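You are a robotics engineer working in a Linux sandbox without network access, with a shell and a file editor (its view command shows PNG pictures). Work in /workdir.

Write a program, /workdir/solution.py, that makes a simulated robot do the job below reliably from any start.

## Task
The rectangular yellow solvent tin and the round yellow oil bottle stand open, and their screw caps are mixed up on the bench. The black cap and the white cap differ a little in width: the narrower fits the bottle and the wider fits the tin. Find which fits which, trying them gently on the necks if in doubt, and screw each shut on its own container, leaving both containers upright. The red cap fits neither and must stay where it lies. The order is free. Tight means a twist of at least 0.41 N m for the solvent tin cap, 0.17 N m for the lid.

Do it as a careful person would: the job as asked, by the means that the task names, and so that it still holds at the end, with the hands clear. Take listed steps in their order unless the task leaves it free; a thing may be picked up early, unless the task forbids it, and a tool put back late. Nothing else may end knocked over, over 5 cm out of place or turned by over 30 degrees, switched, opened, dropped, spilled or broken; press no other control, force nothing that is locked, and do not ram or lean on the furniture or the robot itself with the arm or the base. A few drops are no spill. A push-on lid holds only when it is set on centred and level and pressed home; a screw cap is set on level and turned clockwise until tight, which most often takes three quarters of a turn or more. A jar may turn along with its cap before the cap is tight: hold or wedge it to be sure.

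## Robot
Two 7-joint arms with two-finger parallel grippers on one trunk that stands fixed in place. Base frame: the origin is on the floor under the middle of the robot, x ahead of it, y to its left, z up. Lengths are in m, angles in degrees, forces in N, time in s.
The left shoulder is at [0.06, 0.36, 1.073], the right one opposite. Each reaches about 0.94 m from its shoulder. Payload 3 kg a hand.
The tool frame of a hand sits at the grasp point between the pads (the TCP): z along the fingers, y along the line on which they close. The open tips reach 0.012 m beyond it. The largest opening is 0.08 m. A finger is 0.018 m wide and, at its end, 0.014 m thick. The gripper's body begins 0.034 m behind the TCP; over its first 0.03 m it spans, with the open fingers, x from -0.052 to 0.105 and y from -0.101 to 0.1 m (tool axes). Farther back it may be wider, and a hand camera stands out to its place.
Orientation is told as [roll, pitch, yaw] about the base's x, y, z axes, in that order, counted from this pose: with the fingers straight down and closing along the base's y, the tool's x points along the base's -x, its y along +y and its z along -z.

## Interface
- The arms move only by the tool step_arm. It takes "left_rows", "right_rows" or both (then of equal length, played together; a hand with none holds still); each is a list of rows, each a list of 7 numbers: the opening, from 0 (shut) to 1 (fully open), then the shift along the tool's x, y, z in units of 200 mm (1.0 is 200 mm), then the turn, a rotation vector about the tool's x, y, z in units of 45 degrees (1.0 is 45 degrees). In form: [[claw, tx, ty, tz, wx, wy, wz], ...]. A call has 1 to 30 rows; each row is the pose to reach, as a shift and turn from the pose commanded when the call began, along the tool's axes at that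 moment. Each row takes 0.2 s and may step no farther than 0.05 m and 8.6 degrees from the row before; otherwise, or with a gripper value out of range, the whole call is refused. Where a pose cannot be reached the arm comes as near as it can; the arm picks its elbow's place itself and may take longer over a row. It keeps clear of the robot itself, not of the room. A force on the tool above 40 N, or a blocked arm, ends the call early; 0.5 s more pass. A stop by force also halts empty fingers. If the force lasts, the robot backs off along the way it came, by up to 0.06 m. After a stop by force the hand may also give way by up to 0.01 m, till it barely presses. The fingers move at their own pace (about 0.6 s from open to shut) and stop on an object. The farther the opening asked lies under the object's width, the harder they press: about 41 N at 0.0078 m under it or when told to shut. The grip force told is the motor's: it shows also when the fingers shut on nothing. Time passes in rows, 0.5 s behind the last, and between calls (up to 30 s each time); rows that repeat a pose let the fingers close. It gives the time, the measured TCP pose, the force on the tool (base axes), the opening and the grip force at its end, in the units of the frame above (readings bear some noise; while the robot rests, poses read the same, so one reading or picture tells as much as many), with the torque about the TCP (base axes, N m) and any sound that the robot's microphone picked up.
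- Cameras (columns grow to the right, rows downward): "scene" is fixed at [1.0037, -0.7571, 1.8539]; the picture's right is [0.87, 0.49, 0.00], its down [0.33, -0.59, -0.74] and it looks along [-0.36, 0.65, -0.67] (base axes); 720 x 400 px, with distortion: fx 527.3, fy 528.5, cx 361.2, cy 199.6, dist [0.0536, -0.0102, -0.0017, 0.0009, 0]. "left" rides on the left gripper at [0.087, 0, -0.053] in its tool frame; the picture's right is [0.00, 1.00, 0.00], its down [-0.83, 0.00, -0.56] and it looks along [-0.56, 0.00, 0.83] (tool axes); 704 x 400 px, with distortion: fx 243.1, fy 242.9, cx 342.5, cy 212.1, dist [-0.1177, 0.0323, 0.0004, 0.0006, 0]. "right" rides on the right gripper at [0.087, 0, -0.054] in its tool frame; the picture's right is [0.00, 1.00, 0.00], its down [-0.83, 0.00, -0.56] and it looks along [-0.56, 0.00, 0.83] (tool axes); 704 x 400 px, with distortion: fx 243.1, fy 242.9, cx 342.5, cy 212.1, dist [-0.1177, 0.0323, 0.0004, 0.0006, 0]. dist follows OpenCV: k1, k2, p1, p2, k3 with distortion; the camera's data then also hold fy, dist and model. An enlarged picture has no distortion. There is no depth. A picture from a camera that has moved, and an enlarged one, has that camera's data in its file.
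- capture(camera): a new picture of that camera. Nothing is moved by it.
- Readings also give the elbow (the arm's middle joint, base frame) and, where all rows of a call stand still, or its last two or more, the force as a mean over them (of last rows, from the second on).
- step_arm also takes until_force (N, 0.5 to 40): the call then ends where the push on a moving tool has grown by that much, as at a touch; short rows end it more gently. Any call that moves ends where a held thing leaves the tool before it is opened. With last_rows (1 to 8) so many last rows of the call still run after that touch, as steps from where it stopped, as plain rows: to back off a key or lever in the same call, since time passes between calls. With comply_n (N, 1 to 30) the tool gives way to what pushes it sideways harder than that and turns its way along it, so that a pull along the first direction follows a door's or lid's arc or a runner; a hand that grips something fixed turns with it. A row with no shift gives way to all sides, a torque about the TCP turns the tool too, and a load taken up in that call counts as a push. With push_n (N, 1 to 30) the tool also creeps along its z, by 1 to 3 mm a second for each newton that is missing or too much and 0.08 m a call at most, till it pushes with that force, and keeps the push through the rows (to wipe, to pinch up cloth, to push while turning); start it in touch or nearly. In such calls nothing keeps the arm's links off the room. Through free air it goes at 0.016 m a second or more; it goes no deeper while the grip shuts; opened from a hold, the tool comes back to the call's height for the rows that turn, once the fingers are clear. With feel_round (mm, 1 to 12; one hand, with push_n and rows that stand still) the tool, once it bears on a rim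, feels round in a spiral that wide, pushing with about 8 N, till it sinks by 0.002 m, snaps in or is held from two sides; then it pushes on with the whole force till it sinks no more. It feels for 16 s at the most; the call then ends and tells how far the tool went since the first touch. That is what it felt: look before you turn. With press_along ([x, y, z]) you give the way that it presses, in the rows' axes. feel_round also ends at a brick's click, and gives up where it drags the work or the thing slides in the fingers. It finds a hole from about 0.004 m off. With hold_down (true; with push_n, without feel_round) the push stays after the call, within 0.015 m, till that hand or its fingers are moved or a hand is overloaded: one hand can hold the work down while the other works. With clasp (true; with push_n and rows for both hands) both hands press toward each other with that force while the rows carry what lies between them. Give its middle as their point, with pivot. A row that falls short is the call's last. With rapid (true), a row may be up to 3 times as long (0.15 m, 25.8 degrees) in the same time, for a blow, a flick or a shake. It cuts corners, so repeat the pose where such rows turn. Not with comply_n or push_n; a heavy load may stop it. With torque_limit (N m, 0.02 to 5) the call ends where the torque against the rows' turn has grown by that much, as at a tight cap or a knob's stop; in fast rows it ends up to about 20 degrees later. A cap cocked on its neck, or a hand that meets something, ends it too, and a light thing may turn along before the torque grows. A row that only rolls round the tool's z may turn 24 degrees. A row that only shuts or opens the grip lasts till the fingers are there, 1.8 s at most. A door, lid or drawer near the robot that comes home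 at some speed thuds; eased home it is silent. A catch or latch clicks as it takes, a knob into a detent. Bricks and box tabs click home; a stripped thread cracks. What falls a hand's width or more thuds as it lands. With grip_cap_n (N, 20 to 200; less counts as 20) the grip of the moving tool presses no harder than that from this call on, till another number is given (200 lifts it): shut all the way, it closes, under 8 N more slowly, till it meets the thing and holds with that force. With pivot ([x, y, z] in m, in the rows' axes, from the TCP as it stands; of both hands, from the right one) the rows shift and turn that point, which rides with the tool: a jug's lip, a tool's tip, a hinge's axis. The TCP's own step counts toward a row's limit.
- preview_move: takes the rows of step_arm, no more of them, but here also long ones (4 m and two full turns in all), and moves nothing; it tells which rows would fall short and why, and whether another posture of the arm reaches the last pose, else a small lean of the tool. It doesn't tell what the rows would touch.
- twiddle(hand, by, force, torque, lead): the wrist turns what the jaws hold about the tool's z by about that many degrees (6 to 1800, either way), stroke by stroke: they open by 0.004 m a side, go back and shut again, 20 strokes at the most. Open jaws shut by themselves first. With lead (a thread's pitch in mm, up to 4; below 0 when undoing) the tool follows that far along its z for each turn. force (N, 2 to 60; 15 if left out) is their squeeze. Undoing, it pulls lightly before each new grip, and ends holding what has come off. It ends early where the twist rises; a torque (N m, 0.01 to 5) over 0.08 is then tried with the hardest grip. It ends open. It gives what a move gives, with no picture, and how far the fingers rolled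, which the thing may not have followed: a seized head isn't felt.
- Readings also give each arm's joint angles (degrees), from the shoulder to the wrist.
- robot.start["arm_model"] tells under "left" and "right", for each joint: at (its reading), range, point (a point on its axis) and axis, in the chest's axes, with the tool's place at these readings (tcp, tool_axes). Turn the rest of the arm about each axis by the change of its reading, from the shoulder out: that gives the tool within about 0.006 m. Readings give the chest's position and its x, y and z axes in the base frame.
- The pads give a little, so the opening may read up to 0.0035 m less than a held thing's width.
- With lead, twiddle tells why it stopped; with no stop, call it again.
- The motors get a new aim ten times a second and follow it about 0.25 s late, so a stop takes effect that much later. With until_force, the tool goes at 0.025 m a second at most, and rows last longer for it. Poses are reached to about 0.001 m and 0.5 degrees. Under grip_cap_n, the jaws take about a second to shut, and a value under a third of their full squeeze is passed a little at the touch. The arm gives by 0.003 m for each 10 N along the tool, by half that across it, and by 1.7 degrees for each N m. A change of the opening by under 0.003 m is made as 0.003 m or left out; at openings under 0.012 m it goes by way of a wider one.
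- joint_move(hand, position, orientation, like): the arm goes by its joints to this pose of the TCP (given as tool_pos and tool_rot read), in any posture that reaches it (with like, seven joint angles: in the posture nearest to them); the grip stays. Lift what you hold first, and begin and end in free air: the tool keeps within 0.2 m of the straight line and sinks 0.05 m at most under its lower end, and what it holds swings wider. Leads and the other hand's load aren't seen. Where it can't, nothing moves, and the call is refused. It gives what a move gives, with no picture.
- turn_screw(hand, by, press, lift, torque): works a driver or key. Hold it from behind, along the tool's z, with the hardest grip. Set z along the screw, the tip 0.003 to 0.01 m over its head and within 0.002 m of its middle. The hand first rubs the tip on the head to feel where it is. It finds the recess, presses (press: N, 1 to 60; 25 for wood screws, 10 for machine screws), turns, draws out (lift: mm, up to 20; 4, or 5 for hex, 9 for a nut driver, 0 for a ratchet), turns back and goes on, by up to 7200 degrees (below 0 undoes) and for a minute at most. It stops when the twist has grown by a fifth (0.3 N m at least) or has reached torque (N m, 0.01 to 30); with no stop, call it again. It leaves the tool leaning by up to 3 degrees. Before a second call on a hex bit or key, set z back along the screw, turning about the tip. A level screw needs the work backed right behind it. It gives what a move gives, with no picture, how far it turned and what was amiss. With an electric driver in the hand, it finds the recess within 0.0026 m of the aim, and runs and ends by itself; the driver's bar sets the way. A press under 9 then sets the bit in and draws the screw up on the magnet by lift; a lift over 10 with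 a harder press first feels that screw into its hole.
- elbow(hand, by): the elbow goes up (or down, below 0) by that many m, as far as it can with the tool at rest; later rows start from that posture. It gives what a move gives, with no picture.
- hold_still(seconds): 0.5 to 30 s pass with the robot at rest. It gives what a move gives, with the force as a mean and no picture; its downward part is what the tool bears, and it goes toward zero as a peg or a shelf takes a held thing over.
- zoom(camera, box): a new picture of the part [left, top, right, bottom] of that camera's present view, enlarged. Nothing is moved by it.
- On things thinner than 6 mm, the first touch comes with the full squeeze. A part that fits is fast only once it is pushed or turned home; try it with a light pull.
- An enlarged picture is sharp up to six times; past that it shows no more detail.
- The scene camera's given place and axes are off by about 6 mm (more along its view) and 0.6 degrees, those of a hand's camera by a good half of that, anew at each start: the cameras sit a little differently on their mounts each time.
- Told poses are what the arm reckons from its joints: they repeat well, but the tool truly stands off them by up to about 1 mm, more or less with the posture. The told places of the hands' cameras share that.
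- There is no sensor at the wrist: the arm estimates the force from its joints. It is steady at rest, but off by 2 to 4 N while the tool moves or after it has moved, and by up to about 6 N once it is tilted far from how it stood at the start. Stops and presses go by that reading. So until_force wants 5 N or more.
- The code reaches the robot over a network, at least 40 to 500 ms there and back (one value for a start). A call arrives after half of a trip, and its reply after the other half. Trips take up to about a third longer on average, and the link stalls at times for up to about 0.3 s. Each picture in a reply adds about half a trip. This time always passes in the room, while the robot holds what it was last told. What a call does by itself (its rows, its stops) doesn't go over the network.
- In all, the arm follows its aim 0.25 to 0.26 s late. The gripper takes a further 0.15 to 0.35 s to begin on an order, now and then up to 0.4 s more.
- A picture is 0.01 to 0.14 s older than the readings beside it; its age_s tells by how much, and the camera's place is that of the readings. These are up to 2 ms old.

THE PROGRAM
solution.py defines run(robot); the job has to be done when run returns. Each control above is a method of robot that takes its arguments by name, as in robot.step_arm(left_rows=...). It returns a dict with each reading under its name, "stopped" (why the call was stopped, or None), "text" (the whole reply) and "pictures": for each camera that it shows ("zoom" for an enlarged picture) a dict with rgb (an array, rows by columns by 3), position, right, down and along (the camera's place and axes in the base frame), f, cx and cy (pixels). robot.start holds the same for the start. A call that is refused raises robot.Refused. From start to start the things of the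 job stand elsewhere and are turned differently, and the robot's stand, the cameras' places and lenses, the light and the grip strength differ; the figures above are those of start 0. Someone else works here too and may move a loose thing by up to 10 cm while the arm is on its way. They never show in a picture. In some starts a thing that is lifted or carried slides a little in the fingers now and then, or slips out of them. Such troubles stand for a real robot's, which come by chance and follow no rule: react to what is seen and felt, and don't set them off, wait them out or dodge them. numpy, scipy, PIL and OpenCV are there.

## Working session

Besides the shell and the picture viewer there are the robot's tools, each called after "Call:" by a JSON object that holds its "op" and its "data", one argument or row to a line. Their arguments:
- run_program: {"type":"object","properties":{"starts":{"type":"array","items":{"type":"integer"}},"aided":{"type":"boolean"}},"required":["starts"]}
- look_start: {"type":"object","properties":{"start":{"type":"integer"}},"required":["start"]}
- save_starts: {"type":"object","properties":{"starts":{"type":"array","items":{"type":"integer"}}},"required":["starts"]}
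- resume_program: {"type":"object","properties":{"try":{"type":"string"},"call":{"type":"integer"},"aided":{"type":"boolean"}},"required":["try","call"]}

Start 0 reads:
t: 0.0
left_tool_pos: [0.612, 0.2158, 1.2762]
left_tool_rot: [0.0, -0.1, 0.0]
left_ft_force: [0.0, 0.0, 0.0]
left_wrist_torque: [0.0, 0.0, 0.0]
left_opening: 0.0799
left_finger_force: 0.1
left_joint angles: [10.4, 3.6, 4.5, 83.8, -0.3, 92.5, 14.8]
left_elbow: [0.1591, 0.3351, 1.383]
right_tool_pos: [0.4945, -0.262, 1.1757]
right_tool_rot: [0.0, -0.1, 0.0]
right_ft_force: [0.0, 0.0, 0.0]
right_wrist_torque: [0.0, 0.0, 0.0]
right_opening: 0.0799
right_finger_force: 0.0
right_joint angles: [6.7, -21.0, 5.2, 125.2, 1.9, 75.6, 11.0]
right_elbow: [0.023, -0.3569, 1.397]
chest position: [0.0003, -0.0, 1.0731]
chest axes: [[1.0, -0.0002, 0.0], [0.0002, 1.0, 0.0], [0.0, 0.0, 1.0]]
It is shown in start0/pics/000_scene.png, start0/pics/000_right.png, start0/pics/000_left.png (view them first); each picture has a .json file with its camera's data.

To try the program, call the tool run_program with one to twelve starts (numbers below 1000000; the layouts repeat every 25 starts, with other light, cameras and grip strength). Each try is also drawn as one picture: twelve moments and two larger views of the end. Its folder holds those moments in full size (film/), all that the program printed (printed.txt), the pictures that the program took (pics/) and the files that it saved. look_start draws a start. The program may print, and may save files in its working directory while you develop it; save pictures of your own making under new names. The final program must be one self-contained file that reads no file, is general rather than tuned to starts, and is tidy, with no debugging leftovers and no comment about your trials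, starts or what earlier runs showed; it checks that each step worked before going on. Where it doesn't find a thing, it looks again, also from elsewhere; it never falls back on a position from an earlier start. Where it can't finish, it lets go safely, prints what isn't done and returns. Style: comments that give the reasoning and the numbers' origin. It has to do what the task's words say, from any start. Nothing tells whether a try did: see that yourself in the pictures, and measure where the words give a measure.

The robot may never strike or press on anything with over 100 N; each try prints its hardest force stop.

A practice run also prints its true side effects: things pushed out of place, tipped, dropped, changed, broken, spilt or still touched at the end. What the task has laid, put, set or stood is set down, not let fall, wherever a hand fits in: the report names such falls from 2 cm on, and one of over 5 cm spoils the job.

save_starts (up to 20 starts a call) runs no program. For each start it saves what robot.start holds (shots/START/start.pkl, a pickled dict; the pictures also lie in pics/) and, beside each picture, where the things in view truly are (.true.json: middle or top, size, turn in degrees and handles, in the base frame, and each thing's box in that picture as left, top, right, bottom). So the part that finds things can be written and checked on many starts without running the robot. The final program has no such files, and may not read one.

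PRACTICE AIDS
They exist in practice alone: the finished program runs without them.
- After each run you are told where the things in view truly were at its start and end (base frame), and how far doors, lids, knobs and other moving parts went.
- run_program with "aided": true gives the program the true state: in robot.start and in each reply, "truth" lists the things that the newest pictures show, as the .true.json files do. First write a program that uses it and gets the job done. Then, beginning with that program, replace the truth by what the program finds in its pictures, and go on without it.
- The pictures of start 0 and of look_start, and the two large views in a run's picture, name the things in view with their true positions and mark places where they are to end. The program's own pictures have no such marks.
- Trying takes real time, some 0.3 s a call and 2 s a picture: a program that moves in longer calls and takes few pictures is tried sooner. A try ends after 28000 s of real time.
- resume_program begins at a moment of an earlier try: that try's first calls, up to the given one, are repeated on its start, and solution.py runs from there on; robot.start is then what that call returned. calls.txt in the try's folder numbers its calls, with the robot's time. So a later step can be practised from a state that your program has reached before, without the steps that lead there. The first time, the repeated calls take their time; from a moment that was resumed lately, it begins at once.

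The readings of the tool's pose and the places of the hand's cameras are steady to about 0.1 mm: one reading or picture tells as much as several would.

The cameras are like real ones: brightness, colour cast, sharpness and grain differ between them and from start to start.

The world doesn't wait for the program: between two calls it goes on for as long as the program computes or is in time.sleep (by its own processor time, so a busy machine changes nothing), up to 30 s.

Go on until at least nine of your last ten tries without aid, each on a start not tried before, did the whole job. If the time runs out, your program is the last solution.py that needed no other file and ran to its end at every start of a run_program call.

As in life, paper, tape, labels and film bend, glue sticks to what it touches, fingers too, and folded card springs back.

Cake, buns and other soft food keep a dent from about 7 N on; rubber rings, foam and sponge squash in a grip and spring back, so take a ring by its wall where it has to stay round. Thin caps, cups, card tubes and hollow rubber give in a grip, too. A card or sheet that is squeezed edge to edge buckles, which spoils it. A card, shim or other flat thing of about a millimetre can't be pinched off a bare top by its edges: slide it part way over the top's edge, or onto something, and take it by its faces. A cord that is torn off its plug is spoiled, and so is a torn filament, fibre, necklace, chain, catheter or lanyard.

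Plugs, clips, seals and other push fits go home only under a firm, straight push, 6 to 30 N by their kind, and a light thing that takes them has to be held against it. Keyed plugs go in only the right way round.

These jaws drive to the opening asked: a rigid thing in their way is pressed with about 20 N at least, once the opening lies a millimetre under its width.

```bash
cd /workdir; ls -laR . | head -50; cat start0/pics/*.json; nproc; python3 --version; pip list 2>/dev/null | head -50
```

```text
.:
total 16
drwxr-xr-x  4 agent agent 4096 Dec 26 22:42 .
drwxr-xr-x 22 root  root  4096 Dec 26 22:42 ..
drwxr-xr-x  2 agent agent 4096 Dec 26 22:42 pics
drwxr-xr-x  3 agent agent 4096 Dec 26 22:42 start0

./pics:
total 8
drwxr-xr-x 2 agent agent 4096 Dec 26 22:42 .
drwxr-xr-x 4 agent agent 4096 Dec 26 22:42 ..

./start0:
total 12
drwxr-xr-x 3 agent agent 4096 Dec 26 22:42 .
drwxr-xr-x 4 agent agent 4096 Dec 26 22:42 ..
drwxr-xr-x 2 agent agent 4096 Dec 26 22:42 pics

./start0/pics:
total 1228
drwxr-xr-x 2 agent agent   4096 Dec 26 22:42 .
drwxr-xr-x 3 agent agent   4096 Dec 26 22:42 ..
-rw-r--r-- 1 agent agent    273 Jan  1  1970 000_left.json
-rw-r--r-- 1 agent agent 372868 Jan  1  1970 000_left.png
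-rw-r--r-- 1 agent agent    275 Jan  1  1970 000_right.json
-rw-r--r-- 1 agent agent 401374 Jan  1  1970 000_right.png
-rw-r--r-- 1 agent agent    276 Jan  1  1970 000_scene.json
-rw-r--r-- 1 agent agent 458061 Jan  1  1970 000_scene.png
{"position": [0.5254, 0.216, 1.3303], "right": [0.0001, 1.0, -0.0008], "down": [0.8258, 0.0004, 0.5638], "along": [0.5638, -0.0007, -0.8258], "f": 243.1, "cx": 342.5, "cy": 212.1, "fy": 242.9, "dist": [-0.1177, 0.0323, 0.0004, 0.0006, 0], "model": "radial", "age_s": 0.041}{"position": [0.4085, -0.2618, 1.2292], "right": [-0.0008, 1.0, -0.0002], "down": [0.8262, 0.0008, 0.5634], "along": [0.5634, 0.0002, -0.8262], "f": 243.1, "cx": 342.5, "cy": 212.1, "fy": 242.9, "dist": [-0.1177, 0.0323, 0.0004, 0.0006, 0], "model": "radial", "age_s": 0.021}{"position": [1.0037, -0.7571, 1.8539], "right": [0.8742, 0.4856, 0.0], "down": [0.3257, -0.5862, -0.7418], "along": [-0.3602, 0.6484, -0.6706], "f": 527.3, "cx": 361.2, "cy": 199.6, "fy": 528.5, "dist": [0.0536, -0.0102, -0.0017, 0.0009, 0], "model": "radial", "age_s": 0.09}2
Python 3.13.15
```

View /workdir/start0/pics/000_scene.png

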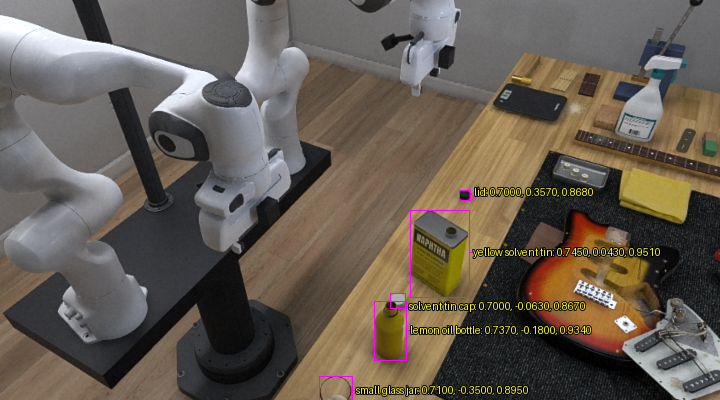

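View /workdir/start0/pics/000_right.png

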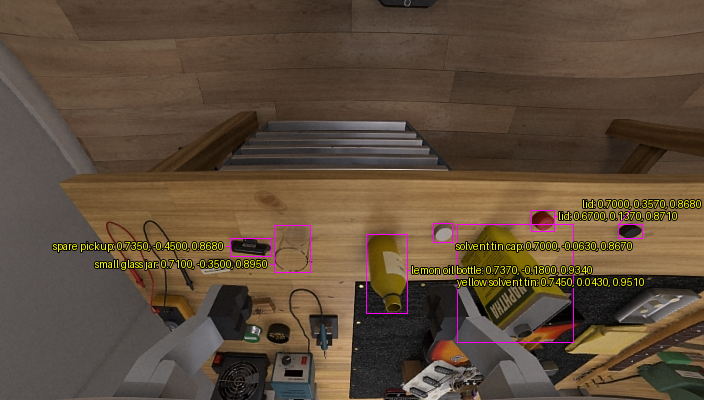

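View /workdir/start0/pics/000_left.png

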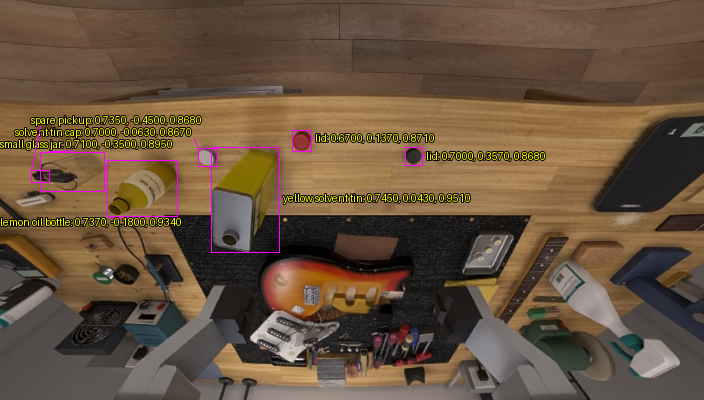

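Call:
{"op": "save_starts", "data": {
  "starts": [0,1,2,3,4,5,6,7,8,9,10,11,12,13,14,15,16,17,18,19]
}}

```text
shots/0: start.pkl, pics/000_scene.true.json, pics/000_right.true.json, pics/000_left.true.json
shots/1: start.pkl, pics/000_scene.true.json, pics/000_right.true.json, pics/000_left.true.json
shots/2: start.pkl, pics/000_scene.true.json, pics/000_right.true.json, pics/000_left.true.json
shots/3: start.pkl, pics/000_scene.true.json, pics/000_right.true.json, pics/000_left.true.json
shots/4: start.pkl, pics/000_scene.true.json, pics/000_right.true.json, pics/000_left.true.json
shots/5: start.pkl, pics/000_scene.true.json, pics/000_right.true.json, pics/000_left.true.json
shots/6: start.pkl, pics/000_scene.true.json, pics/000_right.true.json, pics/000_left.true.json
shots/7: start.pkl, pics/000_scene.true.json, pics/000_right.true.json, pics/000_left.true.json
shots/8: start.pkl, pics/000_scene.true.json, pics/000_right.true.json, pics/000_left.true.json
shots/9: start.pkl, pics/000_scene.true.json, pics/000_right.true.json, pics/000_left.true.json
shots/10: start.pkl, pics/000_scene.true.json, pics/000_right.true.json, pics/000_left.true.json
shots/11: start.pkl, pics/000_scene.true.json, pics/000_right.true.json, pics/000_left.true.json
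shots/12: start.pkl, pics/000_scene.true.json, pics/000_right.true.json, pics/000_left.true.json
shots/13: start.pkl, pics/000_scene.true.json, pics/000_right.true.json, pics/000_left.true.json
shots/14: start.pkl, pics/000_scene.true.json, pics/000_right.true.json, pics/000_left.true.json
shots/15: start.pkl, pics/000_scene.true.json, pics/000_right.true.json, pics/000_left.true.json
shots/16: start.pkl, pics/000_scene.true.json, pics/000_right.true.json, pics/000_left.true.json
shots/17: start.pkl, pics/000_scene.true.json, pics/000_right.true.json, pics/000_left.true.json
shots/18: start.pkl, pics/000_scene.true.json, pics/000_right.true.json, pics/000_left.true.json
shots/19: start.pkl, pics/000_scene.true.json, pics/000_right.true.json, pics/000_left.true.json
```

```bash
cd /workdir; ls -R shots/0; cat shots/0/pics/000_left.true.json; python3 -c "
import pickle
s=pickle.load(open('shots/0/start.pkl','rb'))
for k,v in s.items():
    if k=='pictures':
        for c,p in v.items(): print(c,{a:(b if a!='rgb' else b.shape) for a,b in p.items()})
    else: print(k,repr(v))
"; python3 -c "
import numpy, scipy, cv2, PIL; print(numpy.__version__, scipy.__version__, cv2.__version__, PIL.__version__)
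import matplotlib"; free -g
```

```text
shots/0:
pics
start.pkl

shots/0/pics:
000_left.json
000_left.png
000_left.true.json
000_right.json
000_right.png
000_right.true.json
000_scene.json
000_scene.png
000_scene.true.json
{"time_s": 0.0, "things": [{"name": "yellow solvent tin", "centre": [0.745, 0.043, 0.951], "size": [0.111, 0.061, 0.183], "yaw": 165.0, "tilt": 0, "foot_top_z": [0.86, 1.043], "box": [211, 147, 279, 252]}, {"name": "lemon oil bottle", "centre": [0.737, -0.18, 0.934], "size": [0.062, 0.062, 0.148], "yaw": -175.0, "tilt": 0, "foot_top_z": [0.86, 1.008], "box": [107, 160, 177, 216]}, {"name": "small glass jar", "centre": [0.71, -0.35, 0.895], "size": [0.06, 0.058, 0.07], "yaw": -90.0, "tilt": 0, "foot_top_z": [0.86, 0.93], "box": [40, 152, 104, 191]}, {"name": "lid", "centre": [0.67, 0.137, 0.871], "size": [0.035, 0.035, 0.022], "yaw": -90.0, "tilt": 0, "foot_top_z": [0.86, 0.882], "box": [292, 130, 311, 151]}, {"name": "solvent tin cap", "centre": [0.7, -0.063, 0.867], "size": [0.033, 0.033, 0.014], "yaw": -90.0, "tilt": 0, "foot_top_z": [0.86, 0.874], "box": [198, 148, 217, 166]}, {"name": "spare pickup", "centre": [0.735, -0.45, 0.868], "size": [0.084, 0.029, 0.017], "yaw": -98.0, "tilt": 0, "foot_top_z": [0.86, 0.877], "box": [31, 170, 49, 182]}, {"name": "lid", "centre": [0.7, 0.357, 0.868], "size": [0.03, 0.03, 0.016], "yaw": -90.0, "tilt": 0, "foot_top_z": [0.86, 0.876], "box": [405, 147, 422, 165]}]}stopped None
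text 't: 0.0\nleft_tool_pos: [0.612, 0.2158, 1.2762]\nleft_tool_rot: [0.0, -0.1, 0.0]\nleft_ft_force: [0.0, 0.0, 0.0]\nleft_wrist_torque: [0.0, 0.0, 0.0]\nleft_opening: 0.0799\nleft_finger_force: 0.1\nleft_joint angles: [10.4, 3.6, 4.5, 83.8, -0.3, 92.5, 14.8]\nleft_elbow: [0.1591, 0.3351, 1.383]\nright_tool_pos: [0.4945, -0.262, 1.1757]\nright_tool_rot: [0.0, -0.1, 0.0]\nright_ft_force: [0.0, 0.0, 0.0]\nright_wrist_torque: [0.0, 0.0, 0.0]\nright_opening: 0.0799\nright_finger_force: 0.0\nright_joint angles: [6.7, -21.0, 5.2, 125.2, 1.9, 75.6, 11.0]\nright_elbow: [0.023, -0.3569, 1.397]\nchest position: [0.0003, -0.0, 1.0731]\nchest axes: [[1.0, -0.0002, 0.0], [0.0002, 1.0, 0.0], [0.0, 0.0, 1.0]]'
t 0.0
left_tool_pos [0.612, 0.2158, 1.2762]
left_tool_rot [0.0, -0.1, 0.0]
left_ft_force [0.0, 0.0, 0.0]
left_wrist_torque [0.0, 0.0, 0.0]
left_opening 0.0799
left_finger_force 0.1
left_joint angles [10.4, 3.6, 4.5, 83.8, -0.3, 92.5, 14.8]
left_elbow [0.1591, 0.3351, 1.383]
right_tool_pos [0.4945, -0.262, 1.1757]
right_tool_rot [0.0, -0.1, 0.0]
right_ft_force [0.0, 0.0, 0.0]
right_wrist_torque [0.0, 0.0, 0.0]
right_opening 0.0799
right_finger_force 0.0
right_joint angles [6.7, -21.0, 5.2, 125.2, 1.9, 75.6, 11.0]
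right_elbow [0.023, -0.3569, 1.397]
chest position [0.0003, -0.0, 1.0731]
chest axes [[1.0, -0.0002, 0.0], [0.0002, 1.0, 0.0], [0.0, 0.0, 1.0]]
scene {'position': array([ 1.0037, -0.7571,  1.8539]), 'right': array([0.8742, 0.4856, 0.    ]), 'down': array([ 0.3257, -0.5862, -0.7418]), 'along': array([-0.3602,  0.6484, -0.6706]), 'f': 527.3, 'cx': 361.2, 'cy': 199.6, 'fy': 528.5, 'dist': array([ 0.0536, -0.0102, -0.0017,  0.0009,  0.    ]), 'model': 'radial', 'age_s': 0.09, 'rgb': (400, 720, 3)}
right {'position': array([ 0.4085, -0.2618,  1.2292]), 'right': array([-8.e-04,  1.e+00, -2.e-04]), 'down': array([8.262e-01, 8.000e-04, 5.634e-01]), 'along': array([ 5.634e-01,  2.000e-04, -8.262e-01]), 'f': 243.1, 'cx': 342.5, 'cy': 212.1, 'fy': 242.9, 'dist': array([-0.1177,  0.0323,  0.0004,  0.0006,  0.    ]), 'model': 'radial', 'age_s': 0.021, 'rgb': (400, 704, 3)}
left {'position': array([0.5254, 0.216 , 1.3303]), 'right': array([ 1.e-04,  1.e+00, -8.e-04]), 'down': array([8.258e-01, 4.000e-04, 5.638e-01]), 'along': array([ 5.638e-01, -7.000e-04, -8.258e-01]), 'f': 243.1, 'cx': 342.5, 'cy': 212.1, 'fy': 242.9, 'dist': array([-0.1177,  0.0323,  0.0004,  0.0006,  0.    ]), 'model': 'radial', 'age_s': 0.041, 'rgb': (400, 704, 3)}
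arm_model {'left': {'at': [10.38, 3.6, 4.47, 83.81, -0.29, 92.51, 14.81], 'range': [[-164.0, 164.0], [-99.0, 99.0], [-164.0, 164.0], [6.0, 174.0], [-164.0, 164.0], [-33.0, 179.0], [-209.0, 119.0]], 'point': [[0.06, 0.36, 0.0], [0.06, 0.36, 0.0], [0.0795, 0.3564, 0.3154], [0.1591, 0.3353, 0.3102], [0.5265, 0.2385, 0.41], [0.5265, 0.2385, 0.41], [0.6117, 0.216, 0.3031]], 'axis': [[0.0, 0.0, -1.0], [0.1801, 0.9836, 0.0], [-0.0618, 0.0113, -0.998], [0.256, 0.9667, -0.0049], [-0.9657, 0.2555, -0.0453], [0.2558, 0.9667, 0.0001], [-0.0016, 0.0003, 1.0]], 'slides': [False, False, False, False, False, False, False], 'tcp': [0.6119, 0.216, 0.2031], 'tool_axes': [[-1.0, 0.0001, -0.0016], [0.0001, 1.0, -0.0003], [0.0016, -0.0003, -1.0]]}, 'right': {'at': [6.69, -20.95, 5.2, 125.18, 1.91, 75.64, 11.04], 'range': [[-164.0, 164.0], [-99.0, 99.0], [-164.0, 164.0], [6.0, 174.0], [-164.0, 164.0], [-33.0, 179.0], [-209.0, 119.0]], 'point': [[0.06, -0.36, 0.0], [0.06, -0.36, 0.0], [-0.0522, -0.3732, 0.2951], [0.0231, -0.3568, 0.3245], [0.4077, -0.2788, 0.3096], [0.4077, -0.2788, 0.3096], [0.4942, -0.2618, 0.2027]], 'axis': [[0.0, 0.0, 1.0], [-0.1164, 0.9932, 0.0], [-0.3552, -0.0416, 0.9339], [-0.2, 0.9793, -0.0324], [0.951, 0.186, -0.2469], [-0.192, 0.9814, -0.0001], [0.0011, 0.0001, -1.0]], 'slides': [False, False, False, False, False, False, False], 'tcp': [0.4943, -0.2618, 0.1027], 'tool_axes': [[-1.0, -0.0005, -0.0011], [-0.0005, 1.0, 0.0001], [0.0011, 0.0001, -1.0]]}}
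2.3.5 1.16.1 4.12.0 12.3.0
               total        used        free      shared  buff/cache   available
Mem:               3           0           3           0           0           3
Swap:              0           0           0Traceback (most recent call last):
  File "<string>", line 3, in <module>
    import matplotlib
ModuleNotFoundError: No module named 'matplotlib'
```

Call:
{"op": "save_starts", "data": {
  "starts": [20,21,22,23,24,25,26,27,28,29,30,31,32,33,34,35,36,37,38,39]
}}

```text
shots/20: start.pkl, pics/000_scene.true.json, pics/000_right.true.json, pics/000_left.true.json
shots/21: start.pkl, pics/000_scene.true.json, pics/000_right.true.json, pics/000_left.true.json
shots/22: start.pkl, pics/000_scene.true.json, pics/000_right.true.json, pics/000_left.true.json
shots/23: start.pkl, pics/000_scene.true.json, pics/000_right.true.json, pics/000_left.true.json
shots/24: start.pkl, pics/000_scene.true.json, pics/000_right.true.json, pics/000_left.true.json
shots/25: start.pkl, pics/000_scene.true.json, pics/000_right.true.json, pics/000_left.true.json
shots/26: start.pkl, pics/000_scene.true.json, pics/000_right.true.json, pics/000_left.true.json
shots/27: start.pkl, pics/000_scene.true.json, pics/000_right.true.json, pics/000_left.true.json
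shots/28: start.pkl, pics/000_scene.true.json, pics/000_right.true.json, pics/000_left.true.json
shots/29: start.pkl, pics/000_scene.true.json, pics/000_right.true.json, pics/000_left.true.json
shots/30: start.pkl, pics/000_scene.true.json, pics/000_right.true.json, pics/000_left.true.json
shots/31: start.pkl, pics/000_scene.true.json, pics/000_right.true.json, pics/000_left.true.json
shots/32: start.pkl, pics/000_scene.true.json, pics/000_right.true.json, pics/000_left.true.json
shots/33: start.pkl, pics/000_scene.true.json, pics/000_right.true.json, pics/000_left.true.json
shots/34: start.pkl, pics/000_scene.true.json, pics/000_right.true.json, pics/000_left.true.json
shots/35: start.pkl, pics/000_scene.true.json, pics/000_right.true.json, pics/000_left.true.json
shots/36: start.pkl, pics/000_scene.true.json, pics/000_right.true.json, pics/000_left.true.json
shots/37: start.pkl, pics/000_scene.true.json, pics/000_right.true.json, pics/000_left.true.json
shots/38: start.pkl, pics/000_scene.true.json, pics/000_right.true.json, pics/000_left.true.json
shots/39: start.pkl, pics/000_scene.true.json, pics/000_right.true.json, pics/000_left.true.json
```

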